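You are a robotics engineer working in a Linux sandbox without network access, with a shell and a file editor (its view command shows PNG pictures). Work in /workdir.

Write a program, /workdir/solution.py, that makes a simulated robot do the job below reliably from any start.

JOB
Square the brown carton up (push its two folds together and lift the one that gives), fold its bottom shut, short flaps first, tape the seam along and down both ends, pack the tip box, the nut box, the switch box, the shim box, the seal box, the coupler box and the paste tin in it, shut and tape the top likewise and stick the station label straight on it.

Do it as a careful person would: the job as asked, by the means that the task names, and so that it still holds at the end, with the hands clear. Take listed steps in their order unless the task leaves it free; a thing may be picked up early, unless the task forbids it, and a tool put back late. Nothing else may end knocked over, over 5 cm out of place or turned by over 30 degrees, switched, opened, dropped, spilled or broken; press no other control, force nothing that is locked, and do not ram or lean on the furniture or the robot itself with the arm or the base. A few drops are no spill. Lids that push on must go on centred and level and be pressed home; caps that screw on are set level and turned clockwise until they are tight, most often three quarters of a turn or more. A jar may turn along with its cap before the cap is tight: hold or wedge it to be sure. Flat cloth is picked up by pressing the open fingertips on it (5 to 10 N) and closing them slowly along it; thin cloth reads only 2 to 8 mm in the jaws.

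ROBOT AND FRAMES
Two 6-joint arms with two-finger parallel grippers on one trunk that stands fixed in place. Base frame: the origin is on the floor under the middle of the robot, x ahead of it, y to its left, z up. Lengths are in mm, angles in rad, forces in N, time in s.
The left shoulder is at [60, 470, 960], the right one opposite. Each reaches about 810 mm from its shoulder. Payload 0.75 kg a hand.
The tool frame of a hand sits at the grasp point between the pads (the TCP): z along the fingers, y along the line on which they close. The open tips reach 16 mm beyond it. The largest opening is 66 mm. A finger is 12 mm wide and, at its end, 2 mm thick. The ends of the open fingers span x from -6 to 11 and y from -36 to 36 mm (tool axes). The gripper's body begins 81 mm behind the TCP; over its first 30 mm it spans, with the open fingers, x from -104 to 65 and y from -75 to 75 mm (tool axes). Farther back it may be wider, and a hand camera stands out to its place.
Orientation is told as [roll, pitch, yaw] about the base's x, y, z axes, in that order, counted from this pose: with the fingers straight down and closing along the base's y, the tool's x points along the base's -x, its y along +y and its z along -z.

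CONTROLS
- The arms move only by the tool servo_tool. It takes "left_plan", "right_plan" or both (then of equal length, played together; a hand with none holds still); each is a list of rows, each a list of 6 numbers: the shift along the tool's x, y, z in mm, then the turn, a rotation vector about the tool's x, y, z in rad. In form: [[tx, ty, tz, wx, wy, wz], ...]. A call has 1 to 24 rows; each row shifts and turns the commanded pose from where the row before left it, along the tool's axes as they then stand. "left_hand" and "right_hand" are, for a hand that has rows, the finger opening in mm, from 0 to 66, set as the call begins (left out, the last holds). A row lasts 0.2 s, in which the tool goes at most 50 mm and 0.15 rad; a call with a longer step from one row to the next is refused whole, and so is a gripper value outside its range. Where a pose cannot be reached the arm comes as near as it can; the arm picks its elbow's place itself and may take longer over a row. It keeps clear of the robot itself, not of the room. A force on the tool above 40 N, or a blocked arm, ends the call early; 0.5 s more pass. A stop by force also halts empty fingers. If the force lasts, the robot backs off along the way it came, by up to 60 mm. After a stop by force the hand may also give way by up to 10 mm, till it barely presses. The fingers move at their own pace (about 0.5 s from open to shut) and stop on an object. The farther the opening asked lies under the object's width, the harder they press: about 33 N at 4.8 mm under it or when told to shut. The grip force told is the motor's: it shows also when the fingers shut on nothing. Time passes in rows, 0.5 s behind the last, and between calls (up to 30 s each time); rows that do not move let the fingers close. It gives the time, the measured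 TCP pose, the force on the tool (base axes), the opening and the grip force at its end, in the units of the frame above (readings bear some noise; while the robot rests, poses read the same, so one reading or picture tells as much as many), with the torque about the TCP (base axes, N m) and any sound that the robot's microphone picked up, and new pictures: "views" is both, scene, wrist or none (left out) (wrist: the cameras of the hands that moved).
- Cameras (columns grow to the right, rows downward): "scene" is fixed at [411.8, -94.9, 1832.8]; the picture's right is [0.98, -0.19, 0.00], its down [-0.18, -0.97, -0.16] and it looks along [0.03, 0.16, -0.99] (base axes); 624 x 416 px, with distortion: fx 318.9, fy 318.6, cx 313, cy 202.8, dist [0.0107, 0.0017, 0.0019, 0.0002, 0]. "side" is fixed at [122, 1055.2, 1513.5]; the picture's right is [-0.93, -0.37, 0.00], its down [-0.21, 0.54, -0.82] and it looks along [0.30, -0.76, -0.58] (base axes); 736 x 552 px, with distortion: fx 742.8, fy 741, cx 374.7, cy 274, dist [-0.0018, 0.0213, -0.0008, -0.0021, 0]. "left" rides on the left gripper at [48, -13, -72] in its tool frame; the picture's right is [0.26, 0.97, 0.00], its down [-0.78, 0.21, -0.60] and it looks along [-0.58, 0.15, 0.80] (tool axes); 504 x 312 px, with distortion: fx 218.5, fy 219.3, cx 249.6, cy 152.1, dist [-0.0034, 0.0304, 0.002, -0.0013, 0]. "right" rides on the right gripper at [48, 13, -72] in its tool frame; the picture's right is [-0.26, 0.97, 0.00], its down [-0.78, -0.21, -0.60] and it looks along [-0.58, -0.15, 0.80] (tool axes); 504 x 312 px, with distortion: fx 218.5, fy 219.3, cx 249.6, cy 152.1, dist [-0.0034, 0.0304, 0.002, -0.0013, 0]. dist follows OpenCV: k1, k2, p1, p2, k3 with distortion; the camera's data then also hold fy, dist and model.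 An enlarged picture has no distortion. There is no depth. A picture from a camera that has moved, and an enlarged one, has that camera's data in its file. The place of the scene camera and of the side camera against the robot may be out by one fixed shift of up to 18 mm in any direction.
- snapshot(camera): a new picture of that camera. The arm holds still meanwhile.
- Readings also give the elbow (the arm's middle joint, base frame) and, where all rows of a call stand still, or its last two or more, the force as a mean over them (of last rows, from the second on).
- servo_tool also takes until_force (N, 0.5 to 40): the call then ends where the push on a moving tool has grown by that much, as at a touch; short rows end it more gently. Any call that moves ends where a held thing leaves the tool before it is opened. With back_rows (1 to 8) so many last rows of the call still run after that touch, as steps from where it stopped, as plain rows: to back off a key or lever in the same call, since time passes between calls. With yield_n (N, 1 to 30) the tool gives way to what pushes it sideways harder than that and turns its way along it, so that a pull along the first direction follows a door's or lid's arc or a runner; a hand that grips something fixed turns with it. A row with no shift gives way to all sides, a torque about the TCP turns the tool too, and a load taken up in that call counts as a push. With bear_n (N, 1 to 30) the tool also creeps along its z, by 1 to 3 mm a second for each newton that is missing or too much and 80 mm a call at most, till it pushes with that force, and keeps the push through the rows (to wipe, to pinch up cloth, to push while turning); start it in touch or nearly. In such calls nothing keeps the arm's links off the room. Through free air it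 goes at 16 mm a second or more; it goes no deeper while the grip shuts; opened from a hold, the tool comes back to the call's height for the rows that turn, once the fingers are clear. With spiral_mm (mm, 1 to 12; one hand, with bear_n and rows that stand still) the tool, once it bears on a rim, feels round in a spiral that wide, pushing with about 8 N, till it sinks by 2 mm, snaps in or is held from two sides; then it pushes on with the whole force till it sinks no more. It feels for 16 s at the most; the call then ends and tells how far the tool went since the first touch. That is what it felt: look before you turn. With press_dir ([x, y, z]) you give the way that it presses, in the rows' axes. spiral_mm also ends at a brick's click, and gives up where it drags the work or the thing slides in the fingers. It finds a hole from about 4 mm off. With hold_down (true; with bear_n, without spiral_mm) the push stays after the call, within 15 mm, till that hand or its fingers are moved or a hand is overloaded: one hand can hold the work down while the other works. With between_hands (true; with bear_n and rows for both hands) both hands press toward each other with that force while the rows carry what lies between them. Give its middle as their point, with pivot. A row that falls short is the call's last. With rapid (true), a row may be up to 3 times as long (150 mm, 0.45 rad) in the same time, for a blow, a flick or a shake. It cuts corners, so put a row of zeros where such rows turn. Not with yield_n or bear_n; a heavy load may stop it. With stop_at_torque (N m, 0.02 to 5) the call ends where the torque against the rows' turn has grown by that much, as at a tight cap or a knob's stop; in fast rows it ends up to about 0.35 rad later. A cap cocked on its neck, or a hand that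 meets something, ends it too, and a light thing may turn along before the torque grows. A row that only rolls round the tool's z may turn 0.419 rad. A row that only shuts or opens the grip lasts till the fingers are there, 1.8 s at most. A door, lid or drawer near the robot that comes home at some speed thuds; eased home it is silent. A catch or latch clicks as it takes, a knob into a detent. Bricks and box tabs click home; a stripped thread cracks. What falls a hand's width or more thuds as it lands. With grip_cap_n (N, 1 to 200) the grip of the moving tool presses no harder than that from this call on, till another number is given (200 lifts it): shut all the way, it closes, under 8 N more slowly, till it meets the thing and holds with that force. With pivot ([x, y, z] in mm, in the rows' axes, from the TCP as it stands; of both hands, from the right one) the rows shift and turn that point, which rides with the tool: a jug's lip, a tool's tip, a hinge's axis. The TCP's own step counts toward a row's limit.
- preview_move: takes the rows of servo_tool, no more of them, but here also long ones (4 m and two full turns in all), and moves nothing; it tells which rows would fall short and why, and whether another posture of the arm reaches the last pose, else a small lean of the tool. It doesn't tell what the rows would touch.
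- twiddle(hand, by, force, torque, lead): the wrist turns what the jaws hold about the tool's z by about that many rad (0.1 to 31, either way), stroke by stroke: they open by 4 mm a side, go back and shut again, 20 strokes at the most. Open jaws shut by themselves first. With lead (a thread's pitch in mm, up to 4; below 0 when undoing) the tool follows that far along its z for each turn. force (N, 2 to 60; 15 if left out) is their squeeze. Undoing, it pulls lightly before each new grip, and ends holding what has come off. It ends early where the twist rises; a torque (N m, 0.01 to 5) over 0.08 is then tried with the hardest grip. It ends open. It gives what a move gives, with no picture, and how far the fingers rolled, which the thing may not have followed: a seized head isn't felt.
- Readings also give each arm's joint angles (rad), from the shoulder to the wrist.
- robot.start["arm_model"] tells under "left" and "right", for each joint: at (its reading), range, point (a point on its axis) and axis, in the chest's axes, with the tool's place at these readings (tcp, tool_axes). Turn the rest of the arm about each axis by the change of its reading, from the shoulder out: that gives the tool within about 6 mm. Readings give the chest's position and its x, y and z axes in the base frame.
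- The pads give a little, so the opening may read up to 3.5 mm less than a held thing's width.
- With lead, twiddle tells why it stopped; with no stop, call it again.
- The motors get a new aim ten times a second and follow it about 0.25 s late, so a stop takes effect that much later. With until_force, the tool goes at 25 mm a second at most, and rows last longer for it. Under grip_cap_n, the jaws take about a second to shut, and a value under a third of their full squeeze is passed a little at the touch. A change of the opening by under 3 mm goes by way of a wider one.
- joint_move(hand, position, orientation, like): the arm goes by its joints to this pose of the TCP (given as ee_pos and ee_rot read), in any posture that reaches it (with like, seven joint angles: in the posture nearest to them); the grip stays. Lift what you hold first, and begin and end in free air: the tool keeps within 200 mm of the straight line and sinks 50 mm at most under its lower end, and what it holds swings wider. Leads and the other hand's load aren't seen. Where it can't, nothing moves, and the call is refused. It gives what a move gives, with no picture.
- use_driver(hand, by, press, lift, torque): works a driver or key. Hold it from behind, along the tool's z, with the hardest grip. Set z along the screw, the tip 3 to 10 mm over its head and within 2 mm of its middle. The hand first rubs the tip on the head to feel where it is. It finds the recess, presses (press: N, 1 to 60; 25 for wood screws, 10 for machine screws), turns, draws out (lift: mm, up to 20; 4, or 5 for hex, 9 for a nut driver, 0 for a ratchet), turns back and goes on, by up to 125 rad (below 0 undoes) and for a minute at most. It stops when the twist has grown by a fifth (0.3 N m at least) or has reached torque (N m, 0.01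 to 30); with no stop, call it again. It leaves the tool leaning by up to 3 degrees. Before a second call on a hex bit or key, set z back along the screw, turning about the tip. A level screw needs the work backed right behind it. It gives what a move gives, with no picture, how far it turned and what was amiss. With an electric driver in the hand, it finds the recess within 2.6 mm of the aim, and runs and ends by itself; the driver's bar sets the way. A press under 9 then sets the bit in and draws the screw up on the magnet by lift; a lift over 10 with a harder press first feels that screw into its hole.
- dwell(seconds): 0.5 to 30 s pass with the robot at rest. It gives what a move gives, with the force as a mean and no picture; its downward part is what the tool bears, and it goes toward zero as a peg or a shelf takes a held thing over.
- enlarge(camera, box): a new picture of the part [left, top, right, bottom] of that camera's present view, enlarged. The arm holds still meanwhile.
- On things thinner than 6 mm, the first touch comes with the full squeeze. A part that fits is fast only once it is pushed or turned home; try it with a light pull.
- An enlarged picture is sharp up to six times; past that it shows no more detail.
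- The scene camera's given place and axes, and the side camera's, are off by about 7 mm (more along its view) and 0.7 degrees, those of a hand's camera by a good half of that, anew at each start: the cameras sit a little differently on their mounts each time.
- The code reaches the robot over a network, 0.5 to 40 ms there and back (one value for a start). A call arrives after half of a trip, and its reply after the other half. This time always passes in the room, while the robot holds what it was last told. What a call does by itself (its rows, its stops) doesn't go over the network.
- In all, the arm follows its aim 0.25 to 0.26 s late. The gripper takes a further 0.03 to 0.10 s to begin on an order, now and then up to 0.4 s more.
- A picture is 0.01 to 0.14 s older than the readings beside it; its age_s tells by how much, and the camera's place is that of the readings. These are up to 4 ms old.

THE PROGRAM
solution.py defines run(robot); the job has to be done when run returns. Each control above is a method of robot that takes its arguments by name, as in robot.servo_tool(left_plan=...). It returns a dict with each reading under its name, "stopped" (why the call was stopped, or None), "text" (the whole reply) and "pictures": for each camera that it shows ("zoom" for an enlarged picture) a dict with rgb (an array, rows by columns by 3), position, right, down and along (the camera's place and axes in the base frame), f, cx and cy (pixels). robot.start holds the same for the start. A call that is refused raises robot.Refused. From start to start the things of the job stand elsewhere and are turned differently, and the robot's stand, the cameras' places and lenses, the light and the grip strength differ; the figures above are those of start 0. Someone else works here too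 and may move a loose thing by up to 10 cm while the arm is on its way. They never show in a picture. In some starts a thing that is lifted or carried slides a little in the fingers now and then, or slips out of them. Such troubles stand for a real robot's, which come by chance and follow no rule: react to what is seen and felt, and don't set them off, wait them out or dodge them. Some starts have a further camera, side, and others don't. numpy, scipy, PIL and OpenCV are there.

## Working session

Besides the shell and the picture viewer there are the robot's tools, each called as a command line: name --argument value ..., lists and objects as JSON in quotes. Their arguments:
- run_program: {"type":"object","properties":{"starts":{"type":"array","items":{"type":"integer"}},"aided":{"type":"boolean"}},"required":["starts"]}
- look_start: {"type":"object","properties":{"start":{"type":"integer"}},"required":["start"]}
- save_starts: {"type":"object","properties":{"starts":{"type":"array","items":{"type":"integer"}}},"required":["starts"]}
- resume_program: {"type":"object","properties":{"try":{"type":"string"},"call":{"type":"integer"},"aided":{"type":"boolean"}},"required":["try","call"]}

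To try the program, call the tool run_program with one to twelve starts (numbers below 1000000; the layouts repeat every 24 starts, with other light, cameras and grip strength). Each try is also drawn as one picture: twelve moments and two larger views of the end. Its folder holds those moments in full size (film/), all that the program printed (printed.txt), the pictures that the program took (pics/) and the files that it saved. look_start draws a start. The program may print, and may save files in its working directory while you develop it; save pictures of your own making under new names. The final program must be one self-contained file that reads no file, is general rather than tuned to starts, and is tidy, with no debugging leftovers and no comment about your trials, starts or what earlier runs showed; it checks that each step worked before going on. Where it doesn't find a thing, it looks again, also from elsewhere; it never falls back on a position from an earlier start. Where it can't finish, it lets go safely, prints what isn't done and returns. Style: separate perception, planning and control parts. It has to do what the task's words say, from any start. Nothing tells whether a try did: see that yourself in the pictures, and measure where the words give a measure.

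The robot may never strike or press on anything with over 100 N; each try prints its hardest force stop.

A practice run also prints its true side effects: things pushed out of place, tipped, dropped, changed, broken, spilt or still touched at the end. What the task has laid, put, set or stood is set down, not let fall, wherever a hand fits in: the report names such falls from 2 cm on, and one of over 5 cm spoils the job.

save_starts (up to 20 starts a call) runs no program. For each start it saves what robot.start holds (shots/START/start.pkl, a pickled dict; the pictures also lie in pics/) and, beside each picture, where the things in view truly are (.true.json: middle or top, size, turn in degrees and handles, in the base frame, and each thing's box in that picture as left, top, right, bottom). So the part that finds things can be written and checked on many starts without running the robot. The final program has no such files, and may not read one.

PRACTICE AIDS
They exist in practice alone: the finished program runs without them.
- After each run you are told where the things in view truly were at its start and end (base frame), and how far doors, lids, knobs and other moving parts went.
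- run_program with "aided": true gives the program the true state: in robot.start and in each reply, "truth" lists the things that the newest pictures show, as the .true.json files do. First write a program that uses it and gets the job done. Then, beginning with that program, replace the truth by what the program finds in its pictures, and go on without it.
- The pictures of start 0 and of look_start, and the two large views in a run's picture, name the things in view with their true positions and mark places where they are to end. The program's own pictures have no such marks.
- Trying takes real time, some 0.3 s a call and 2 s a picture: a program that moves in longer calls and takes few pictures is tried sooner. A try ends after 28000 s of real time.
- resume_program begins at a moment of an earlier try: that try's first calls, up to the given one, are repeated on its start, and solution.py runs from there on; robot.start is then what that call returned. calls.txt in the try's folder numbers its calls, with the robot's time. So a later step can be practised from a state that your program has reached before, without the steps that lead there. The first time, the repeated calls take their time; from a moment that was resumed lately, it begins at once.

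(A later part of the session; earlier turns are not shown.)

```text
truly, at the start (base frame, mm): brown carton middle [407.0, 118.0, 742.0], turned -98.0 degrees; tip box middle [308.0, 338.0, 756.0], turned -92.0 degrees; brown carton inside top [363.0, 124.0, 828.0], turned -98.0 degrees; nut box middle [302.0, 427.0, 758.0], turned -98.0 degrees; switch box middle [394.0, 312.0, 754.0], turned -86.0 degrees; shim box middle [378.0, 424.0, 751.0], turned -83.0 degrees; seal box middle [458.0, 305.0, 755.0], turned -88.0 degrees; coupler box middle [481.0, 445.0, 755.0], turned -105.0 degrees; paste tin middle [525.0, 332.0, 757.0], turned -84.0 degrees; station label middle [328.0, -471.0, 815.0], turned -122.0 degrees; brown carton back bottom flap middle [291.0, -37.0, 752.0], turned to 0.0 degrees (shut 90.0, open 0.0); brown carton back wall middle [383.0, -50.0, 752.0], turned to 178.0 degrees (shut 90.0, open 0.0); brown carton front bottom flap middle [314.0, 131.0, 742.0], turned to 0.0 degrees (shut 90.0, open 0.0); brown carton left bottom flap middle [322.0, 165.0, 749.0], turned to 0.0 degrees (shut 90.0, open 0.0); brown carton left wall middle [412.0, 153.0, 749.0], turned to 2.0 degrees (shut 90.0, open 0.0); brown carton back top flap middle [476.0, -63.0, 752.0], turned to 0.0 degrees (shut 90.0, open 0.0)
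truly, at the end (base frame, mm): brown carton middle [452.0, 17.0, 792.0], turned -36.0 degrees; tip box middle [369.0, 30.0, 763.0], turned 144.0 degrees; brown carton inside top [400.0, -53.0, 748.0], turned -36.0 degrees; nut box middle [329.0, -20.0, 765.0], turned -36.0 degrees; switch box middle [372.0, -95.0, 759.0], turned -35.0 degrees; shim box middle [435.0, -11.0, 754.0], turned 141.0 degrees; seal box middle [436.0, -139.0, 762.0], turned -35.0 degrees; coupler box middle [403.0, -53.0, 758.0], turned -37.0 degrees; paste tin middle [477.0, -79.0, 764.0], turned 1.0 degrees; station label middle [376.0, -85.0, 845.0], turned 51.0 degrees; label feeder middle [351.0, -484.0, 777.0], turned -122.0 degrees; red tape gun middle [428.0, -317.0, 769.0], turned -5.0 degrees
truly, parts that move: brown carton back bottom flap turns from 90 (shut) to 0 (open) degrees: 0 at the start, -0.1 to 90.3 on the way, 90 at the end; brown carton back wall turns from 90 (shut) to 0 (open) degrees: 178 at the start, 45 to 178 on the way, 91.6 at the end; brown carton front bottom flap turns from 90 (shut) to 0 (open) degrees: 0 at the start, -0.1 to 90.3 on the way, 90 at the end; brown carton left bottom flap turns from 90 (shut) to 0 (open) degrees: 0 at the start, 0 to 123.6 on the way, 89.7 at the end; brown carton left wall turns from 90 (shut) to 0 (open) degrees: 2 at the start, 2 to 135 on the way, 88.4 at the end; brown carton back top flap turns from 90 (shut) to 0 (open) degrees: 0 at the start, 0 to 90.3 on the way, 90.1 at the end; brown carton left top flap turns from 90 (shut) to 0 (open) degrees: 0 at the start, 0 to 125.1 on the way, 90 at the end; brown carton front top flap turns from 90 (shut) to 0 (open) degrees: 0 at the start, 0 to 90.3 on the way, 90.2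 at the end
While putting the tape gun back: the tape gun is not at its place
The carton is packed, taped and labelled.

start 155: the program ran to its end; ended at 995 s after 592 calls; force stops 0; side effects: none; picture: runs/085_start155/film.png
truly, at the start (base frame, mm): brown carton middle [446.0, 122.0, 742.0], turned -78.0 degrees; tip box middle [372.0, 305.0, 756.0], turned -83.0 degrees; brown carton inside top [402.0, 113.0, 828.0], turned -78.0 degrees; nut box middle [379.0, 447.0, 758.0], turned -86.0 degrees; switch box middle [501.0, 313.0, 754.0], turned -90.0 degrees; shim box middle [448.0, 405.0, 751.0], turned -98.0 degrees; seal box middle [577.0, 335.0, 755.0], turned -81.0 degrees; coupler box middle [615.0, 422.0, 755.0], turned -87.0 degrees; paste tin middle [660.0, 265.0, 757.0], turned -76.0 degrees; station label middle [420.0, -459.0, 815.0], turned -103.0 degrees; brown carton back bottom flap middle [388.0, -64.0, 752.0], turned to 0.0 degrees (shut 90.0, open 0.0); brown carton front bottom flap middle [354.0, 103.0, 742.0], turned to 0.0 degrees (shut 90.0, open 0.0); brown carton left bottom flap middle [351.0, 138.0, 749.0], turned to 0.0 degrees (shut 90.0, open 0.0); brown carton back wall middle [480.0, -45.0, 752.0], turned to 178.0 degrees (shut 90.0, open 0.0); brown carton left wall middle [439.0, 156.0, 749.0], turned to 2.0 degrees (shut 90.0, open 0.0); brown carton back top flap middle [572.0, -26.0, 752.0], turned to 0.0 degrees (shut 90.0, open 0.0)
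truly, at the end (base frame, mm): brown carton middle [486.0, 8.0, 792.0], turned -34.0 degrees; tip box middle [398.0, 14.0, 763.0], turned 146.0 degrees; brown carton inside top [437.0, -63.0, 748.0], turned -34.0 degrees; nut box middle [363.0, -34.0, 765.0], turned 146.0 degrees; switch box middle [406.0, -110.0, 759.0], turned 149.0 degrees; shim box middle [475.0, -15.0, 754.0], turned -35.0 degrees; seal box middle [472.0, -142.0, 762.0], turned -33.0 degrees; coupler box middle [437.0, -62.0, 760.0], turned -34.0 degrees; paste tin middle [508.0, -86.0, 764.0], turned -78.0 degrees; station label middle [418.0, -100.0, 845.0], turned -124.0 degrees; label feeder middle [446.0, -465.0, 777.0], turned -103.0 degrees
truly, parts that move: brown carton back bottom flap turns from 90 (shut) to 0 (open) degrees: 0 at the start, 0 to 90.3 on the way, 90 at the end; brown carton front bottom flap turns from 90 (shut) to 0 (open) degrees: 0 at the start, 0 to 90.3 on the way, 90 at the end; brown carton left bottom flap turns from 90 (shut) to 0 (open) degrees: 0 at the start, 0 to 125.1 on the way, 89.7 at the end; brown carton back wall turns from 90 (shut) to 0 (open) degrees: 178 at the start, 45 to 178 on the way, 91 at the end; brown carton left wall turns from 90 (shut) to 0 (open) degrees: 2 at the start, 2 to 135 on the way, 89 at the end; brown carton back top flap turns from 90 (shut) to 0 (open) degrees: 0 at the start, 0 to 90.3 on the way, 90.1 at the end; brown carton left top flap turns from 90 (shut) to 0 (open) degrees: 0 at the start, 0 to 126.7 on the way, 90 at the end; brown carton front top flap turns from 90 (shut) to 0 (open) degrees: 0 at the start, 0 to 90.3 on the way, 90.2 at the end
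The carton is packed, taped and labelled.
```

View /workdir/runs/085_start153/film.png

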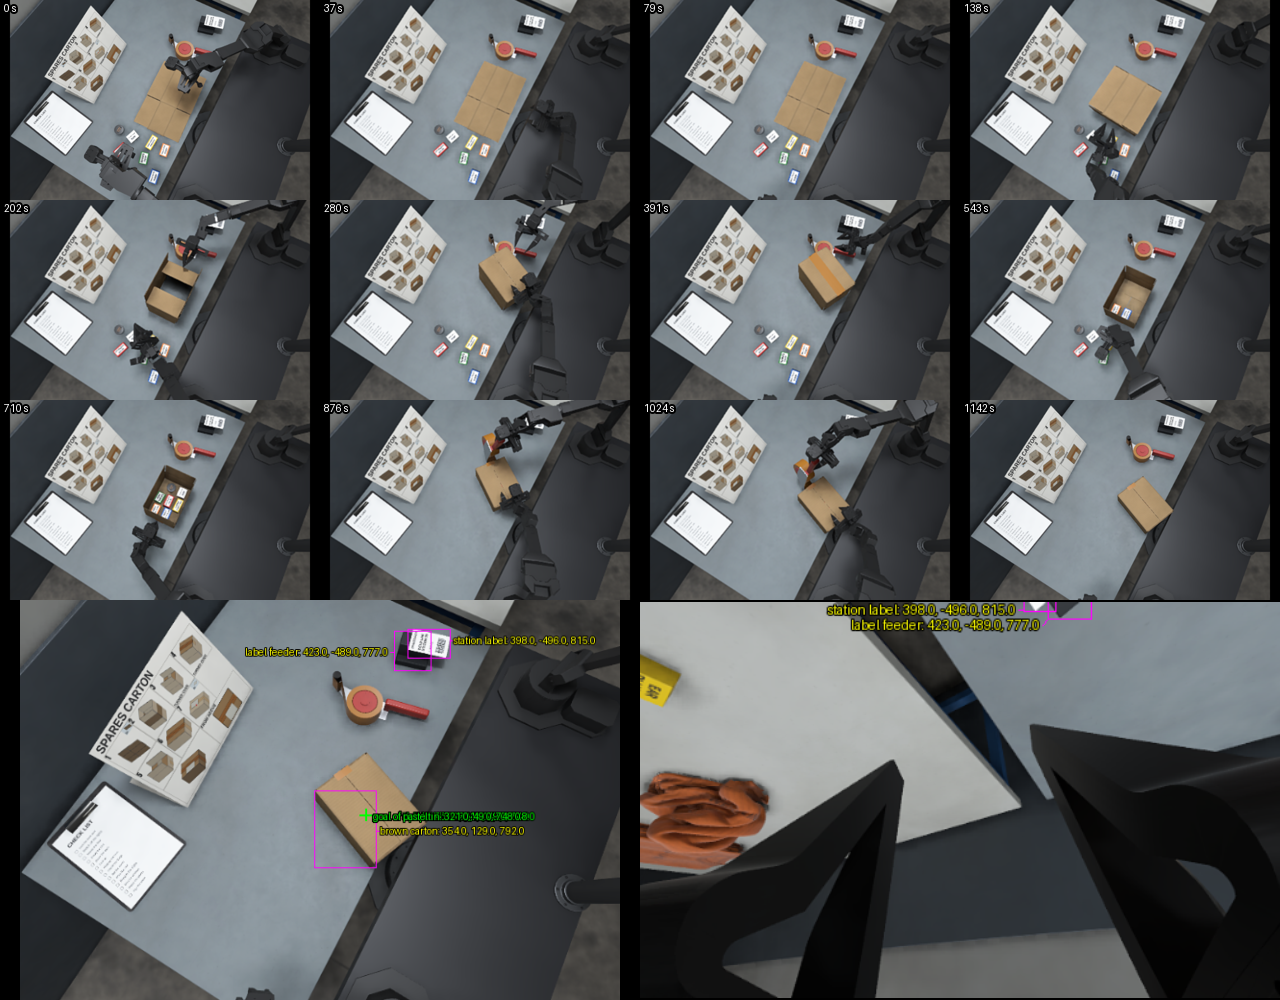

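```bash
cd /workdir; ls runs/085_start153 runs/085_start153/pics | head -150 | tr '\n' ' '; cat src/job.py
```

```text
runs/085_start153: calls.txt film film.png pics printed.txt solution.py  runs/085_start153/pics: 000_left.json 000_left.png 000_right.json 000_right.png 000_scene.json 000_scene.png 000_side.json 000_side.png 005_zoom.json 005_zoom.png 006_zoom.json 006_zoom.png 007_zoom.json 007_zoom.png 008_zoom.json 008_zoom.png 009_zoom.json 009_zoom.png 010_zoom.json 010_zoom.png 011_zoom.json 011_zoom.png 012_zoom.json 012_zoom.png 013_zoom.json 013_zoom.png 014_zoom.json 014_zoom.png 015_zoom.json 015_zoom.png 016_zoom.json 016_zoom.png 017_zoom.json 017_zoom.png 018_zoom.json 018_zoom.png 019_zoom.json 019_zoom.png 020_zoom.json 020_zoom.png 021_zoom.json 021_zoom.png 022_zoom.json 022_zoom.png 023_zoom.json 023_zoom.png 024_zoom.json 024_zoom.png 025_zoom.json 025_zoom.png 026_zoom.json 026_zoom.png 029_left.json 029_left.png 032_left.json 032_left.png 035_left.json 035_left.png 038_left.json 038_left.png 041_left.json 041_left.png 043_left.json 043_left.png 046_left.json 046_left.png 050_left.json 050_left.png 056_right.json 056_right.png 060_right.json 060_right.png 062_right.json 062_right.png 065_right.json 065_right.png 068_right.json 068_right.png 070_right.json 070_right.png 073_right.json 073_right.png 077_right.json 077_right.png 080_zoom.json 080_zoom.png 081_zoom.json 081_zoom.png 083_zoom.json 083_zoom.png 084_zoom.json 084_zoom.png 085_zoom.json 085_zoom.png 086_zoom.json 086_zoom.png 087_zoom.json 087_zoom.png 088_zoom.json 088_zoom.png 089_zoom.json 089_zoom.png 090_zoom.json 090_zoom.png 096_zoom.json 096_zoom.png 117_zoom.json 117_zoom.png 118_left.json 118_left.png 132_zoom.json 132_zoom.png 141_zoom.json 141_zoom.png 142_zoom.json 142_zoom.png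 153_zoom.json 153_zoom.png 159_zoom.json 159_zoom.png 160_zoom.json 160_zoom.png 161_zoom.json 161_zoom.png 169_zoom.json 169_zoom.png 178_zoom.json 178_zoom.png 187_zoom.json 187_zoom.png 188_zoom.json 188_zoom.png 189_zoom.json 189_zoom.png 209_zoom.json 209_zoom.png 214_zoom.json 214_zoom.png 218_zoom.json 218_zoom.png 229_zoom.json # ---------------------------------------------------------------------------
# The job
# ---------------------------------------------------------------------------

PARKED = vec(-0.3, -0.5, 2.0, 0, 1.2, 0)
HANGING = vec(0.4, 0, 1.7, 0, 1.4, -2.4)     # the right arm, about, with the tape gun hanging from it
NO_PUSH = np.zeros(3)
ASKEW = (0, -5, 5, -9, 9)
SHARES = np.linspace(0, 1, 9)
ALONG_FOLD = dict(along=(0, -18, 18, -36, 36))


class Job:
    """The steps of the job, and what they know of the things."""

    def __init__(self, robot):
        self.rig = Rig(robot)
        self.left, self.right = self.rig.left, self.rig.right
        self.eyes = Eyes(self.rig)
        self.planner = Planner(self.rig.arms.values())
        self.carton, self.gun, self.feeder, self.label = Carton(), Gun(), Feeder(), Label()
        self.goods = packing_list()
        self.edge = None        # the table's near edge
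        self.gun_place = None   # where the gun was taken from, until it is back
        self.laying = None      # the plan for laying the label, once that has left the feeder
        self.hidden = None      # a thing that the hands hide in the present step
        self.touched = None     # the thing that the hands have gone to work on in the present step

    def steps(self):
        def closing(end):
            return [(f'folding the short {end} flaps', self.fold_short_flaps),
                    ('turning the carton to the tape gun', self.present),
                    (f'folding the long {end} flaps', self.fold_long_flaps),
                    ('fetching the tape gun', self.fetch_gun),
                    (f'taping the {end}', self.tape),
                    ('putting the tape gun back', self.return_gun)]

        return [('finding the things', self.survey),
                ('squaring the carton up', self.square),
                ('standing it on its top', self.stand),
                *closing('bottom'),
                ('sliding the carton back', self.slide_back),
                ('turning it over', self.turn_over),
                *((f'packing the {good.name}', functools.partial(self.pack, good)) for good in self.goods),
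                *closing('top'),
                ('sticking the label on', self.stick_label),
                ('pressing the label down', self.press_label),
                ('having the label straight', self.check_label)]

    # Mishaps

    def attempt(self, name, step, tries=8):
        """Does a step, and again after a mishap. Each step goes on from the state that it finds."""
        self.hidden = self.touched = None
        for count in range(tries):
            try:
                if count:
                    self.recover()
                return step()
            except (Failed, self.rig.robot.Refused) as failure:
                print(f'While {name}: {failure}')
        raise Failed(name)

    def recover(self):
        """Takes note of what has slipped, brings the hands into free air and finds the things in work again."""
        for arm in self.rig.arms.values():
            if arm.lost:
                self.touched = arm.held
                arm.held.state[:2] = (arm.held.state[:2] + arm.held.pose[0][:2]) / 2
                arm.take(None)
        for arm in self.rig.arms.values():
            if not arm.steady:
                self.withdraw(arm)
        if self.touched and not self.touched.arm:
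            self.touched.upset, self.touched = True, None
        self.carton.let_go()
        if self.edge and not self.look() and not self.left.steady:
            self.find(self.carton)
        for thing in self.planner.things[1:]:
            if thing.upset:
                self.find(thing)

    def withdraw(self, arm):
        self.rig.go(arm, arm.target, push=NO_PUSH)
        if arm.opening < 12 and not arm.held:
            self.rig.grip(arm, 14)
        for _ in range(3):
            pose = self.planner.retreat(arm)
            if pose:
                self.rig.go(arm, pose, speed=80)

    def give_up(self):
        """Sets down what the hands hold and takes them out of the way, as far as that can be done."""
        self.left.steady = False
        for action in (self.recover, self.return_gun, self.return_good, lambda: self.park(self.left, self.right)):
            with contextlib.suppress(Failed, self.rig.robot.Refused):
                action()

    # Moving about and looking

    def travel(self, arm, joints, opening=None):
        if opening not in (None, arm.asked):
            self.rig.grip(arm, opening)
        route = self.planner.route(arm, joints)
        if not route:
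            raise Failed(f'the {arm.name} arm has no free way')
        for stop in route:
            self.rig.swing(arm, stop)

    def park(self, *arms):
        for arm in arms:
            if np.abs(arm.joints - PARKED).max() > 0.1:
                self.travel(arm, PARKED)

    def plan(self, arm, grasp, stages, options, scenes=None, **how):
        plan = self.planner.choose(arm, grasp, stages, options, scenes or self.planner.obstacles(), **how)
        if plan.score < -0.6:
            raise Failed(f'the {arm.name} hand has no room to work')
        return plan

    def approach(self, arm, opening, grasp, stages, options, scenes=None, **how):
        """Plans a grasp, takes the arm to its first stage and gives the chosen way."""
        plan = self.plan(arm, grasp, stages, options, scenes, opening=opening, **how)
        self.travel(arm, plan.track[0], opening)
        return plan.way

    def around(self, carton=None, pose=None):
        """The obstacles with the carton in another state or pose, or without it."""
        return self.planner.obstacles([self.carton], carton.blocks(pose) if carton else ())

    def locate(self, thing, cameras, span=110):
        others = [good for good in self.goods if good is not thing and good in self.planner.things]
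        return self.eyes.locate(thing, cameras, span, others if thing in self.goods else ())

    def look(self, *hands):
        """Measures the carton without moving the arms. Tells whether it was seen."""
        return self.locate(self.carton, ('scene', *hands))

    def find(self, thing, span=110):
        """Finds a thing with the scene camera or, with the arms out of the way, from several sides."""
        if not thing.upset and self.locate(thing, ['scene'], span):
            return
        self.park(*(arm for arm in (self.left, self.right) if not arm.busy))
        if self.locate(thing, ['scene'], span + 120):
            return
        arm = self.left if thing.state[1] > 0 else self.right
        for joints in viewpoints(arm, thing.middle + EZ * 50):
            if not arm.busy and self.planner.route(arm, joints):
                self.travel(arm, joints)
                if self.locate(thing, [arm.name], span + 60):
                    return
        raise Failed(f'the {thing.name} is not to be seen')

    def confirm(self, thing, *views):
        """Measures a thing again just before the hands touch it. Raises Failed if they have to begin anew."""
        before = thing.pose
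        if not any(self.locate(thing, view) for view in views or [['scene']]) and self.hidden is not thing:
            self.hidden = thing
            self.find(thing)
            raise Failed(f'the {thing.name} was out of sight')
        distance, angle = gap(before, thing.pose)
        if distance > 15 or angle > 0.15:
            raise Failed(f'the {thing.name} has been moved')
        self.touched = thing

    def drag(self, arm, opening, thing, goal):
        """Slides a thing over the table to where its copy goal is, with the fingertips on its top."""
        options = dict(side=(0, -45, 90, -90, 180, 45, 135, -135), lean=(10, 20, 30, 42, 52))
        press = self.approach(arm, opening, press_top, [(thing, 50), (thing, 0), (goal, 0), (goal, 50)], options)
        self.confirm(thing, ['scene'], [arm.name])
        self.rig.go(arm, press(thing, 0), speed=60)
        self.rig.go(arm, [press(thing, -2), press(goal, -2)], push=-6 * EZ, speed=60)
        self.rig.go(arm, [press(goal, 0), press(goal, 90)], push=NO_PUSH)
        thing.state[:] = goal.state
        self.find(thing)

    # The steps

    def survey(self):
        self.rig.move(raised(self.left, 1100), raised(self.right, 1100))
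        self.park(self.left, self.right)
        overview = self.eyes.picture('scene', vec(450, 0, TABLE), 560)
        overview.camera.grey = table_grey([overview])
        things = [self.carton, self.gun, self.feeder, *self.goods]
        self.planner.things = []
        for thing in things:
            self.find(thing, 130 if thing is self.carton else 220)
            self.planner.things.append(thing)
        board = Board()
        if self.eyes.locate(board, span=160):
            self.planner.things.append(board)
        pictures = [self.eyes.picture('scene', self.carton.middle, self.carton.VIEW)]
        believed = overview.camera.pose()
        for arm in (self.left, self.right):
            for joints in viewpoints(arm, self.carton.middle):
                self.travel(arm, joints)
                pictures.append(self.eyes.picture(arm.name))
            self.park(arm)
        self.confirm(self.carton)
        if not self.eyes.calibrate(self.carton, pictures):
            raise Failed('the cameras do not agree on the carton')
        correction = compose(overview.camera.pose(), inverse(believed))
        for thing in self.planner.things[1:]:
            thing.state[:2] = compose(correction, thing.pose)[0][:2]
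        for thing in things[1:]:
            self.find(thing)
        self.edge = table_edge(overview)

    def fold_plans(self, carton):
        """The plans of both hands for opening the flat carton."""
        return (self.planner.choose(self.left, functools.partial(stop_fold, carton),
                                    [(0, 80, 25), (0, 1, 25), (30, 1, 30)], ALONG_FOLD, self.around(), opening=0),
                self.planner.choose(self.right, functools.partial(fork_fold, carton),
                                    [(0, -10, 110), (0, -10, -3), (15, 0), *((a, -25) for a in range(45, 136, 30))],
                                    ALONG_FOLD, self.around(), opening=62))

    def square(self):
        """Pushes the folds together, lifts the right one and bends the carton well past square, so that it stays."""
        rig, left, right, carton = self.rig, self.left, self.right, self.carton

        def ease(carton):
            return min(plan.score for plan in self.fold_plans(carton))

        if carton.state[carton.SKEW] > 75:
            return
        for _ in range(2):
            if ease(carton) < 0.2:
                slides = itertools.product(range(-25, 76, 25), range(-24, 25, 12), (0, -6, 6))
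                self.drag(right, 66, carton, self.planner.free_place(carton, slides, ease))
        plans = self.fold_plans(carton)
        if ease(carton) < -0.6:
            raise Failed('there is no room round the carton')
        self.travel(left, plans[0].track[0], 0)
        self.travel(right, plans[1].track[0], 62)
        stop, fork = (plan.way for plan in plans)
        self.confirm(carton)
        rig.move([stop(0, 80, 25), stop(0, 20, 25)], [fork(0, -10, 110), fork(0, -10, 60)])
        rig.move(stop(0, 1, 25), fork(0, -10, -7), speed=60)
        up = 1.5 + right.give[2]
        rig.go(right, fork(0, -10, up), speed=40)
        rig.go(right, fork(0, 2, up), speed=40)
        line = unit((stop(0, 0, 25)[0] - fork(0, 0)[0]) * (1, 1, 0))
        rig.move(left.target, right.target, speed=40, push=dict(left=-18 * line, right=18 * line))
        if (right.give - left.give) @ line > 30:
            raise Failed('the fingers have slipped off a fold')
        rig.go(right, fork(10, 3), speed=50)
        rig.move([left.target] * 2, [fork(20, 3), fork(30, 3)], speed=60, push=dict(left=-9 * line, right=9 * line))
        if (left.give - right.give) @ line > 8:
            rig.go(right, [fork(15, 3), fork(0, 0, up)], speed=60)
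            raise Failed('the carton has risen without opening')
        rise = ((40, 0, 25), (50, 8, 25), (60, 16, 26), (70, 24, 28), (82, 30, 30))     # angle, slide, lean
        rig.move([stop(slide, 3, lean) for _, slide, lean in rise], [fork(a, 3 - slide) for a, slide, _ in rise],
                 speed=60, push=dict(left=-5 * line, right=5 * line - 2 * EZ))
        rig.go(right, right.target, push=3.5 * line - 15 * EZ)
        rig.move([stop(15, 18, 30), stop(-10, 70, 30)], [fork(88, -27), fork(97, -27)], speed=80,
                 push=dict(left=NO_PUSH, right=3 * line - 12 * EZ))
        rig.go(left, stop(-110, 160, 25))
        rig.go(right, [fork(a, -27) for a in range(107, 136, 7)], push=line - 5 * EZ, speed=70)
        rig.pause(10)
        rig.go(right, [fork(a, -27) for a in range(135, 89, -9)], push=-5 * EZ, speed=70)
        rig.go(right, [right.target, drawn_back(right.target, 80)], push=NO_PUSH, speed=60)
        carton.state[:2] += line[:2] * (85 * cosd(carton.state[carton.SKEW]) - 43)
< truncated lines 264-404 >
...led('the flaps are not shut')
        carton.flaps[:] = 90
        self.look()
        left.steady = True

    def restore_gun(self):
        """Takes a gun that has fallen awkwardly from above, and lays it flat at its place."""
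        rig, right, gun, place = self.rig, self.right, self.gun, self.gun_place
        roll = 52 * gun.standing
        stages = [(gun, 70), (gun, 0), (gun, 20), (place, 20), (place, 2, roll), (place, 30, roll / 2), (place, 90)]
        clasp = self.approach(right, 55, clasp_gun, stages, dict(spin=(180, 0), pitch=(65, 78, 90)))
        self.confirm(gun, ['scene'], ['right'])
        rig.go(right, clasp(gun, 0), speed=60)
        rig.grip(right, 0)
        rig.go(right, [clasp(*stage) for stage in stages[2:5]], speed=70)
        rig.grip(right, 55)
        rig.go(right, [clasp(*stage) for stage in stages[5:]], speed=70)
        gun.state[:], gun.standing, gun.upset = place.state, False, True
        self.find(gun)
        if gun.standing:
            raise Failed('the tape gun does not lie flat')

    def lift_gun(self):
        rig, right, gun = self.rig, self.right, self.gun
        gun.hold[:] = gun.HOLD
        picking = functools.partial(pick_gun, gun), [(70,), (35,), (0,)], dict(askew=ASKEW)
        ease = self.planner.choose(right, *picking, self.planner.obstacles(), opening=50, like=HANGING).score
        if self.gun_place and (gun.standing or ease < -0.2):
            self.restore_gun()
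        pick = self.approach(right, 50, *picking, like=HANGING)
        self.confirm(gun, ['scene'], ['right'])
        rig.go(right, [pick(35), pick(0)], speed=80)
        rig.grip(right, 0)
        if not 17 < right.opening < 28:
            raise Failed('the jaws have missed the handle')
        self.gun_place = self.gun_place or copy.deepcopy(gun)
        right.take(gun)
        rig.go(right, [pick(35), pick(70)], speed=80)
        gun.state[:] = self.gun_place.state

    def swing_gun(self, goal):
        """Takes the held gun along the way between its place (0) and the carton (1)."""
        plan = self.plan(self.right, functools.partial(carry_gun, self.gun, self.carton), list(zip(SHARES)),
                         dict(height=(1240, 1215, 1265), swerve=(0, 50, 100)), like=HANGING, touching=False)
        here = min(SHARES, key=lambda share: gap(plan.way(share), self.right.target)[1])
        if here == 0 < goal:
            self.travel(self.right, plan.track[0])
        if here != goal:
            self.rig.go(self.right, [plan.way(share) for share in np.linspace(here, goal, len(SHARES))], speed=120)

    def fetch_gun(self):
        if not self.gun.arm:
            self.lift_gun()
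        self.swing_gun(1)

    def roll(self, *stages, speed=40, felt=0.0, **how):
        """Takes the gun through stages of taping; felt is how much higher the carton feels than it looks."""
        poses = [shifted(roll_gun(self.carton, self.gun, *stage), EZ * felt) for stage in stages]
        self.rig.go(self.right, poses, speed=speed, **how)

    def rewind_gun(self):
        """Takes the gun off the carton, so that the tape snaps, and back over it to the tail."""
        along, across, up = compose(inverse(self.carton.pose), self.gun.pose)[0]
        if along > -WALL - 12 and abs(across) < 120:
            self.rig.go(self.right, self.right.target, push=NO_PUSH)
            down_head = along > 0 and up < Carton.TOP
            away = [(WALL + 20, -40, 50), (WALL + 90, -35, 20)] if down_head else []
            self.roll(*away, (along + 70 * down_head, 40, 12), (-165, 40, 20), GUN_READY, speed=110)

    def tape_wall(self, stages, rips, felt=0.0):
        """Rolls the gun along an end wall, just hard enough for the tape: more would pry the jaws open.

        The last two stages are left out once so many rips of the tape have been heard.
        """
        right, out, effort, sag = self.right, np.sign(stages[0][0]), 5.5, 0.0
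        self.roll(stages[0], felt=felt)
        for stage in stages:
            for _ in range(4):
                sag += 0.6 * (right.give[2] - sag)
                self.roll((*stage, 0.9 * out * effort), felt=felt - sag, push=-out * effort * self.carton.pose[1][:, 0])
                missing = Gun.PRESS - right.side_force
                effort = min(effort + missing, 12)
                if missing < 0.3:
                    break
            if stage in stages[-3:] and self.rig.rips >= rips:
                break
        self.roll(stage, felt=felt - sag / 2, push=NO_PUSH, speed=80)

    def tape_seam(self, stages, felt=0.0):
        """Rolls the gun along the seam, and gives how much higher that feels than it looks."""
        for stage in stages:
            self.roll(stage, felt=felt, push=-10 * EZ, wait=1)
            felt = np.clip(felt + self.right.give[2], -14, 14)
        return felt

    @contextlib.contextmanager
    def listening(self, part, rips):
        """Checks that the tape is heard to rip off the roll all along a part of the strip, and not to snap."""
        rips += self.rig.rips
        yield rips
        if self.rig.rips < rips:
            raise Failed(f'the tape has not taken hold all over the {part}')

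    def tape(self):
        """Rolls one strip up the tail, along the seam and down the head, and tears it off."""
        rig, left, carton = self.rig, self.left, self.carton
        if not self.gun.arm:
            self.fetch_gun()
        self.rewind_gun()
        if compose(inverse(carton.pose), left.pose)[0][1] < -30:
            self.shift_hold(functools.partial(straddle, carton, 90), pitch=(38, 48))
        rig.bear(left, 20)
        self.roll(GUN_READY)
        self.eyes.measure_hold(self.gun)
        rig.rips = 0
        with self.listening('tail', 3) as rips:
            self.tape_wall(UP_TAIL, rips)
        with self.listening('seam', 7):
            with self.listening('first half of the seam', 3):
                self.roll((-WALL, SEAM + 14, 17), (-111, SEAM + 14, 12), (-111, SEAM + 6, 12))
                felt = self.tape_seam(FIRST_HALF)
            self.shift_hold(functools.partial(hold_far, carton), toward=(115, 100, 130), pitch=(50, 40))
            rig.bear(left, 22)
            felt = self.tape_seam(SECOND_HALF, felt)
        with self.listening('head', 3) as rips:
            self.roll((WALL - 10, SEAM + 6, 20), (WALL + 4, SEAM + 6, 45), felt=felt, push=NO_PUSH, speed=80)
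            self.tape_wall(DOWN_HEAD, rips, felt)
        self.rewind_gun()
        left.steady = False
        rig.go(left, [left.target, drawn_back(shifted(left.target, EZ * 40), 60)], push=NO_PUSH)
        self.park(left)

    def shift_hold(self, grasp, **options):
        """Moves the left hand to another spot on the shut flaps."""
        self.rig.go(self.left, [self.left.target, drawn_back(self.left.target, 60)], push=NO_PUSH)
        hold = self.approach(self.left, 52, grasp, [(35,), (0,)], options)
        self.rig.go(self.left, hold(0), speed=60)

    def return_gun(self):
        """Lays the gun where it was taken from. It is taken up again if it comes to lie elsewhere."""
        rig, right, gun = self.rig, self.right, self.gun
        if self.gun_place and not gun.arm:
            self.check_gun()
        if not self.gun_place:
            return
        if gun.arm:
            self.rewind_gun()
            self.swing_gun(0)
        else:
            self.lift_gun()
        lay = self.approach(right, None, functools.partial(pick_gun, gun), [(70,), (35,), (0,)],
                            dict(askew=ASKEW, ahead=(0, 7, 14)), like=HANGING)
        rig.go(right, [lay(35), lay(22)], speed=60)
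        rest = rig.lower(right, lay, (12, 6, 0, -6))
        right.take(None)
        rig.go(right, lay(min(rest, 0)), wait=2)
        rig.grip(right, 50)
        rig.go(right, [lay(35), lay(70)])
        if not self.check_gun():
            raise Failed('the tape gun is not at its place')

    def check_gun(self):
        """Tells whether the gun is seen to lie where it was taken from."""
        gun, place = self.gun, self.gun_place
        self.find(gun)
        if np.linalg.norm(gun.middle - place.middle) < 22 and gap(gun.pose, place.pose)[1] < 0.2:
            self.gun_place = None
        return not self.gun_place

    def pick_plan(self, good, copied=None):
        return self.planner.choose(self.left, functools.partial(pick_good, copied or good), [(10, 65), (0,), (70,)],
                                   dict(spin=good.SPINS), self.planner.obstacles([good]),
                                   opening=good.opening, touching=False)

    def pick_up(self, good):
        """Takes a good off the table. One that leaves the fingers no room is drawn clear first."""
        rig, left = self.rig, self.left
        if self.pick_plan(good).score < 0:
            slides = [(x, y, 0) for x in range(-150, 91, 30) for y in range(-120, 121, 30)
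                      if good.state[0] + x > self.edge + 45]
            goal = self.planner.free_place(good, slides, lambda copied: self.pick_plan(good, copied).score)
            self.drag(left, 14, good, goal)
        plan = self.pick_plan(good)
        if plan.score < -0.2:
            raise Failed(f'there is no room round the {good.name}')
        self.travel(left, plan.track[0], good.opening)
        self.confirm(good, ['left'], ['scene'])
        rig.go(left, [plan.way(10, 35), plan.way(0)], speed=80)
        rig.grip(left, 0)
        if abs(left.opening + 2 - good.size[1]) > 5:
            rig.grip(left, 66)
            raise Failed(f'the jaws have missed the {good.name}')
        left.take(good)
        rig.go(left, plan.way(70))

    def pack(self, good):
        """Sets a good down in its slot, unless it has slipped out of the jaws into the carton."""
        rig, left, carton = self.rig, self.left, self.carton
        self.park(self.right)
        if not good.arm:
            if carton.holds(good):
                return
            self.pick_up(good)
        self.look()
        stow = self.approach(left, None, functools.partial(stow_good, carton, good), [(210,), (120,), (60,), (12,)], {})
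        self.confirm(carton, ['scene'], ['scene', 'left'])
        rig.go(left, [stow(200), stow(50)], speed=110)
        rest, tilt = rig.lower(left, stow, (38, 28, 18, 10, 4, -2, -8)), abs(good.slot.tilt)
        good.state[:] = *good.pose[0][:2], carton.state[2]
        left.take(None)
        self.planner.things.remove(good)
        rig.go(left, stow(rest - 2, tilt / 4), good.size[1] + 8 + tilt / 3, wait=2)
        rig.go(left, [stow(rest + 35, tilt / 4), stow(210)])

    def return_good(self):
        """Sets a held good back on the table."""
        good = self.left.held
        if good:
            lay = self.approach(self.left, None, functools.partial(pick_good, good), [(70,), (20,)],
                                dict(spin=good.SPINS))
            self.rig.lower(self.left, lay, (20, 10, 4, -2))
            self.left.take(None)
            self.rig.grip(self.left, 66)
            self.rig.go(self.left, lay(70))

    def peel_plan(self, pinch):
        return self.planner.choose(self.right, functools.partial(pinch_label, self.feeder, **pinch),
                                   [(-45, 50), (-29, 0), (0, 0), (-20, 110)], dict(pitch=(35, 42)),
                                   self.planner.obstacles(), opening=30)

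    def lay_plan(self, pinch):
        return self.planner.choose(self.right, functools.partial(lay_label, self.carton, **pinch),
                                   [(40, 130), (2, 14), (-40, 16)], dict(spin=(180, 0), side=(1, -1), pitch=(35, 42)),
                                   self.planner.obstacles(), opening=20)

    def peel_label(self):
        """Peels the label off the feeder, with a pinch that also serves to lay it down."""
        rig, right = self.rig, self.right

        def ease(pinch):
            score = self.peel_plan(pinch).score
            return min(score, self.lay_plan(pinch).score, 0.7) if score > -0.6 else score

        self.find(self.carton)
        pinch = max((dict(askew=askew, roll=roll) for askew in (0, 20, -20, 35, -35, 50, -50, 65, -65)
                     for roll in (90, -90)), key=ease)
        if ease(pinch) < -0.6:
            raise Failed('the right hand has no room to work')
        peel, lay = self.peel_plan(pinch), self.lay_plan(pinch)
        self.travel(right, peel.track[0], 30)
        self.confirm(self.feeder, ['scene'], ['right'])
        rig.go(right, [peel.way(-29, 0), peel.way(0, 0)], speed=60)
        rig.grip(right, 0)
        rig.go(right, peel.way(-20, 5), speed=25)
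        self.laying, self.touched = lay, None
        self.label.grip = tip_at(Label.PINCH, aim(pinch['askew'], 0, pinch['roll']))
        right.take(self.label)
        rig.go(right, peel.way(-20, 110), speed=75)

    def stick_label(self):
        """Touches the label's hanging end down on the carton and lays the rest after it."""
        rig, right, label = self.rig, self.right, self.label
        if not self.laying:
            self.peel_label()
        if label.arm:
            _, lay, track = self.laying
            self.travel(right, track[0])
            self.look()
            label.lie_on(self.carton, lay.keywords['side'], lay.keywords['spin'])
            rig.go(right, lay(43, 90))
            right.take(None)
            rig.go(right, [lay(100 - 99 * cosd(a), 99 * sind(a)) for a in (50, 40, 30, 20, 8)], speed=40)
            rig.grip(right, 20)
            rig.go(right, [lay(-40, 16), lay(-40, 80)], speed=50)
        self.park(right)
        if not self.locate(label, ['scene']) and self.locate(self.feeder, ['scene']):
            self.laying = None
            raise Failed('the label is still on the feeder')
        self.find(label)

    def press_label(self):
        """Dabs the label down, from its middle to its ends."""
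        rig, right = self.rig, self.right
        dab = self.approach(right, 40, functools.partial(dab_label, self.label), [(0, 60), (46, 0), (-46, 0)],
                            dict(spin=(0, 180), lean=(0, 15, -15)))
        for along in (0, 23, 46, -23, -46):
            rig.go(right, [dab(along, 20), dab(along, 6)], speed=90)
            rig.lower(right, functools.partial(dab, along), (-3, -7))
            rig.go(right, dab(along, 20))
        rig.go(right, dab(-46, 80))
        self.park(self.left, right)

    def check_label(self):
        self.find(self.carton)
        self.find(self.label)
        askew = abs(wrap(self.label.state[2] - self.carton.state[2], 180))
        if askew > 8:
            raise Failed(f'the label is {askew:.0f} degrees askew')


def run(robot):
    job = Job(robot)
    steps = job.steps()
    for index, (name, step) in enumerate(steps):
        try:
            job.attempt(name, step)
        except Failed:
            job.give_up()
            print('Not done:', ', '.join(name for name, _ in steps[index:]))
            return
    print('The carton is packed, taped and labelled.')
```

```bash
cd /workdir && sed -n 535,726p runs/085_start153/calls.txt | cut -c1-170; ls runs/085_start153/pics | grep png | awk -F_ '$1>500' | tr '\n' ' '
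```

```text
535 866.9 s servo_tool
536 868.4 s servo_tool
537 871.3 s servo_tool
538 872.9 s servo_tool
539 874.0 s servo_tool
540 876.0 s servo_tool
541 878.1 s servo_tool
542 879.4 s servo_tool
543 879.5 s enlarge
544 880.8 s enlarge
545 881.9 s servo_tool
546 884.8 s servo_tool
547 885.6 s servo_tool
548 885.6 s enlarge
549 887.0 s servo_tool
550 888.3 s servo_tool
551 889.2 s servo_tool
552 890.2 s servo_tool
553 891.3 s servo_tool
554 892.4 s servo_tool
555 893.4 s servo_tool
556 894.3 s servo_tool
557 895.2 s servo_tool
558 896.7 s servo_tool
559 899.5 s servo_tool
560 901.0 s servo_tool
561 902.1 s servo_tool
562 904.0 s servo_tool
563 906.1 s servo_tool
564 907.5 s servo_tool
565 907.5 s enlarge
566 909.6 s servo_tool
567 912.5 s servo_tool
568 913.2 s servo_tool
569 913.2 s enlarge
570 914.6 s servo_tool
571 915.9 s servo_tool
572 916.9 s servo_tool
573 917.8 s servo_tool
574 918.9 s servo_tool
575 920.0 s servo_tool
576 920.9 s servo_tool
577 921.8 s servo_tool
578 923.1 s servo_tool
579 925.9 s servo_tool
580 927.4 s servo_tool
581 928.7 s servo_tool
582 930.7 s servo_tool
583 932.8 s servo_tool
584 934.7 s servo_tool
585 936.9 s joint_move
586 938.2 s servo_tool
587 939.9 s servo_tool
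588 941.4 s servo_tool
589 943.6 s servo_tool
590 944.3 s servo_tool
591 946.0 s servo_tool
592 946.1 s enlarge
593 948.4 s servo_tool
594 951.5 s servo_tool
595 953.2 s servo_tool
596 955.8 s joint_move
597 957.1 s servo_tool
598 958.8 s servo_tool
599 960.5 s servo_tool
600 961.2 s servo_tool
601 961.2 s enlarge
602 963.3 s servo_tool
603 964.6 s servo_tool
604 965.8 s servo_tool
605 966.9 s servo_tool
606 968.0 s servo_tool
607 968.8 s servo_tool
608 969.7 s servo_tool
609 970.8 s servo_tool
610 972.4 s servo_tool
611 975.3 s servo_tool
612 976.8 s servo_tool
613 977.9 s servo_tool
614 979.9 s servo_tool
615 982.0 s servo_tool
616 983.3 s servo_tool
617 985.2 s servo_tool
618 985.2 s enlarge
619 987.5 s servo_tool
620 991.7 s servo_tool
621 992.4 s servo_tool
622 992.4 s enlarge
623 993.9 s servo_tool
624 995.2 s servo_tool
625 996.3 s servo_tool
626 997.5 s servo_tool
627 998.6 s servo_tool
628 999.3 s servo_tool
629 1000.2 s servo_tool
630 1001.4 s servo_tool
631 1002.5 s servo_tool
632 1003.2 s servo_tool
633 1004.1 s servo_tool
634 1004.8 s servo_tool
635 1006.0 s servo_tool
636 1007.5 s servo_tool
637 1008.2 s servo_tool
638 1009.9 s servo_tool
639 1009.9 s enlarge
640 1012.5 s servo_tool
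641 1015.3 s servo_tool
642 1016.0 s servo_tool
643 1016.0 s enlarge
644 1017.6 s servo_tool
645 1019.0 s servo_tool
646 1020.1 s servo_tool
647 1021.2 s servo_tool
648 1022.3 s servo_tool
649 1023.0 s servo_tool
650 1024.1 s servo_tool
651 1025.2 s servo_tool
652 1026.7 s servo_tool
653 1029.7 s servo_tool
654 1031.2 s servo_tool
655 1032.3 s servo_tool
656 1034.2 s servo_tool
657 1036.2 s servo_tool
658 1037.5 s servo_tool
659 1039.2 s servo_tool
660 1039.2 s enlarge
661 1041.5 s servo_tool
662 1045.7 s servo_tool
663 1046.4 s servo_tool
664 1046.4 s enlarge
665 1047.8 s servo_tool
666 1049.2 s servo_tool
667 1050.3 s servo_tool
668 1051.4 s servo_tool
669 1052.5 s servo_tool
670 1053.3 s servo_tool
671 1054.2 s servo_tool
672 1054.9 s servo_tool
673 1055.8 s servo_tool
674 1057.3 s servo_tool
675 1060.3 s servo_tool
676 1061.8 s servo_tool
677 1062.9 s servo_tool
678 1064.9 s servo_tool
679 1066.8 s servo_tool
680 1068.1 s servo_tool
681 1069.9 s servo_tool
682 1069.9 s enlarge
683 1072.3 s servo_tool
684 1076.5 s servo_tool
685 1077.2 s servo_tool
686 1077.2 s enlarge
687 1078.7 s servo_tool
688 1080.0 s servo_tool
689 1081.1 s servo_tool
690 1082.2 s servo_tool
691 1083.4 s servo_tool
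692 1084.3 s servo_tool
693 1085.2 s servo_tool
694 1086.1 s servo_tool
695 1087.3 s servo_tool
696 1088.7 s servo_tool
697 1091.7 s servo_tool
698 1093.2 s servo_tool
699 1094.4 s servo_tool
700 1096.3 s servo_tool
701 1098.2 s servo_tool
702 1099.8 s servo_tool
703 1101.1 s servo_tool
704 1102.9 s servo_tool
705 1102.9 s enlarge
706 1105.1 s servo_tool
707 1109.2 s servo_tool
708 1112.8 s servo_tool
709 1116.1 s servo_tool
710 1118.1 s servo_tool
711 1121.6 s servo_tool
712 1125.1 s servo_tool
713 1126.8 s servo_tool
714 1127.9 s servo_tool
715 1128.8 s servo_tool
716 1129.7 s servo_tool
717 1130.7 s servo_tool
718 1131.8 s servo_tool
719 1133.1 s servo_tool
720 1134.8 s servo_tool
721 1134.8 s enlarge
722 1137.0 s joint_move
723 1138.8 s joint_move
724 1142.2 s joint_move
507_zoom.png 512_zoom.png 513_zoom.png 514_zoom.png 522_zoom.png 530_zoom.png 538_zoom.png 539_zoom.png 540_zoom.png 560_zoom.png 565_zoom.png 569_zoom.png 579_zoom.png 598_zoom.png 599_zoom.png 603_zoom.png 620_zoom.png 624_zoom.png 648_zoom.png 657_zoom.png 675_zoom.png 679_zoom.png 696_zoom.png 700_zoom.png 718_zoom.png 722_zoom.png 740_zoom.png 744_zoom.png 764_zoom.png 780_zoom.png 
```

```bash
cd /workdir && sed -n 264,404p src/job.py
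```

```text
        if not self.look('left') or carton.state[carton.SKEW] < 70:
            raise Failed('the carton did not stay open')

    def carry(self, x, y, yaw, roll=0, force=5.0):
        """Takes the carton between both hands to another place: sliding it, or rolling it about its length.

        For rolling, the jaws of the two hands stand crosswise, so that it cannot swivel between two fingertips.
        """
        rig, carton = self.rig, self.carton
        if roll:
            grasp, opening, leans = hold_wall, 56, (0, 15, -15, 30, -30, 42, -42)
            spins, options = {HEAD: (45, 135, -45, -135, 0, 180), TAIL: (90, -90)}, dict(first=leans, last=leans)
        else:
            grasp, opening, leans = touch_wall, 0, (0, 20, -20, 40, -40, 55, 70)
            spins = dict.fromkeys((HEAD, TAIL), (0, 180))
            options = dict(out=((45, 45), (60, 60), (35, 35), (60, 35)), first=leans, last=leans)
        stages = carriage(carton, x, y, yaw, roll)
        stages = [(*stages[0], 25, 20), *stages, (*stages[-1], 25, 20)]
        scenes = [self.around(carton, stage[0]) for stage in stages]
        holds = [self.approach(arm, opening, functools.partial(grasp, side), stages, dict(spin=spins[side], **options),
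                               scenes) for arm, side in ((self.left, HEAD), (self.right, TAIL))]
        self.confirm(carton)
        stages = carriage(carton, x, y, yaw, roll)

        def move(*stages, squeeze=0.0, **how):
            ways = [[hold(*stage) for stage in stages] for hold in holds]
            inward = unit(ways[1][len(stages) // 2][0] - ways[0][len(stages) // 2][0]) * squeeze
            rig.move(*ways, push=dict(left=inward, right=-inward), **how)

        move((*stages[0], 14))
        move(stages[0], speed=50)
        move(stages[0], squeeze=force)
        try:
            for first in (1, 5):
                move(*stages[first:first + 4], squeeze=force, speed=130)
        finally:
            (place, axes), done = min(stages, key=lambda stage: np.dot(gap(holds[1](*stage), rig.right.pose), (1, 99)))
            carton.state[carton.SKEW] = 90
            carton.rest_at(*place[:2], azimuth(axes[:, 0]), round((carton.state[carton.ROLL] + roll * done) / 90) * 90)
        move(stages[-1], speed=50)
        move((*stages[-1], 12), (*stages[-1], 25, 20), speed=80)
        seen = self.look()
        if roll and not self.eyes.sees_into(carton):
            carton.tip_back()
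            raise Failed('the carton has not come upright')
        if not seen:
            self.find(carton)

    def present(self):
        carton, packed = self.carton, self.carton.lower.any()
        for reach in (575, 585, 595):
            self.carry(*self.planner.bench(carton, self.gun, self.right, self.edge), force=16 if packed else 5)
            if taping_reach(carton, self.gun, self.right) < reach:
                return
        raise Failed('the carton stands too far off')

    def stand(self):
        if self.carton.state[Carton.ROLL]:
            self.carry(max(400, self.edge + 100), 35, 92, 90)

    def slide_back(self):
        self.carry(max(375, self.edge + 100), 20, 92)

    def turn_over(self):
        if self.carton.flaps.any():
            self.carry(max(400, self.edge + 88), 65, 92, 180 - self.carton.state[Carton.ROLL], force=8)

    def fold_short_flaps(self):
        """Folds both short flaps at once, so that the carton stays put, and past level, so that they stay down."""
        rig, carton = self.rig, self.carton
        angles = np.linspace(0, 135, 8)
        stages = [(0, 20), *zip(angles)]
        scenes = [self.around(carton.folded(carton.flaps[FAR], a, carton.flaps[NEAR], a)) for a, *_ in stages]
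        options = dict(spin=(0, 180), out=(32, 28), near=(0, 10))
        right = self.plan(self.right, functools.partial(push_short, carton, TAIL), stages, options, scenes, opening=0)
        left = self.plan(self.left, functools.partial(push_short, carton, HEAD), stages, options, scenes, opening=0,
                         partner=swept(self.right, right.track, 0))
        self.travel(self.left, left.track[0], 0)
        self.travel(self.right, right.track[0], 0)
        self.confirm(carton)

        def move(*stages, **how):
            rig.move(*([plan.way(*stage) for stage in stages] for plan in (left, right)), **how)

        move((0, 20), *zip(angles[:4]), speed=90)
        carton.flaps[[HEAD, TAIL]] = 78
        move(*zip(angles[4:]), speed=60, push=dict(left=-6 * EZ, right=-6 * EZ))
        rig.pause(8)
        move(*zip(angles[:2:-1]), (angles[2], 10), push=dict(left=NO_PUSH, right=NO_PUSH))
        if not self.look(*HANDS):
            self.find(carton)
        if carton.flaps[[HEAD, TAIL]].min() < 62:
            raise Failed('the short flaps do not stay down')

    def fold_long_flaps(self):
        """Holds the short flaps down until the far flap is over them, and ends with the left hand on the seam."""
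        rig, left, right, carton = self.rig, self.left, self.right, self.carton

        def scenes(*pairs):
            return [self.around(carton.folded(far, 90, near, 90)) for far, near in pairs]

        far, near = carton.flaps[[FAR, NEAR]]
        pinch = self.approach(left, 30, functools.partial(pinch_far, carton), [(far, 55), (far,), (42,), (70,)],
                              dict(pitch=(15, 25, 5)), self.around())
        wedge = max(far, near) < 15 and self.approach(right, 66, functools.partial(wedge_shorts, carton),
                                                      [(120,), (-5,)], dict(pitch=(72, 80)), self.around())
        self.confirm(carton, ['scene', *HANDS], ['scene'])
        across, far = carton.pose[1][:, 1], carton.flaps[FAR]
        rig.move([pinch(far, 45), pinch(far)], [wedge(100), wedge(30)] if wedge else None, speed=90)
        if wedge:
            rig.go(right, wedge(-5), speed=40)
        rig.grip(left, 0)
        if left.opening < 1.5:
            raise Failed('the jaws have missed the far flap')
        carton.flaps[FAR] = max(far, 12)
        rig.go(left, [pinch(a) for a in np.linspace(far, 42, 4)[1:]], speed=80, push=1.5 * across - EZ)
        if wedge:
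            rig.go(right, [wedge(20), wedge(120)], 40)
        rig.go(left, [pinch(55), pinch(70)], speed=80, push=-3 * EZ)
        carton.flaps[:] = 70, 88, near, 88
        fold = self.approach(right, 0, functools.partial(push_near, carton), [(0, 25), (45,), (90,)],
                             dict(toward=(-70, -55, -85)), scenes((70, 0), (70, 45), (70, 90)))
        rig.go(right, fold(0))
        rig.move([left.target] * 3, [fold(a) for a in (15, 30, 45)], speed=70,
                 push=dict(left=2 * across - 3 * EZ, right=-1.5 * across))
        rig.move([left.target] * 3, [fold(a) for a in (60, 75, 90)], speed=70, push=dict(left=-3 * EZ, right=-8 * EZ))
        rig.go(left, [pinch(55), pinch(40)], push=NO_PUSH)
        rig.grip(left, 30)
        rig.go(left, pinch(40, 45))
        hold = self.plan(left, functools.partial(straddle, carton), [(40, 20), (90,)], dict(pitch=(38, 48)),
                         scenes((40, 90), (90, 90)), opening=52, like=left.joints).way
        rig.go(left, [shifted(hold(40, 25), carton.pose[1][:, 0] * 70), hold(40, 15)], 52)
        carton.flaps[:] = 40, 90, 90, 90
        self.look()
        carton.flaps[FAR] = 88
        rig.go(left, [hold(a) for a in (50, 70, 90)], speed=70, push=-5 * EZ)
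        rig.bear(left, 20)
        rig.go(right, [fold(90, 10), drawn_back(fold(90, 40), 80)], push=NO_PUSH)
        if abs(left.pose[0][2] - hold(90)[0][2]) > 9:
            raise Failed('the flaps are not shut')
        carton.flaps[:] = 90
```

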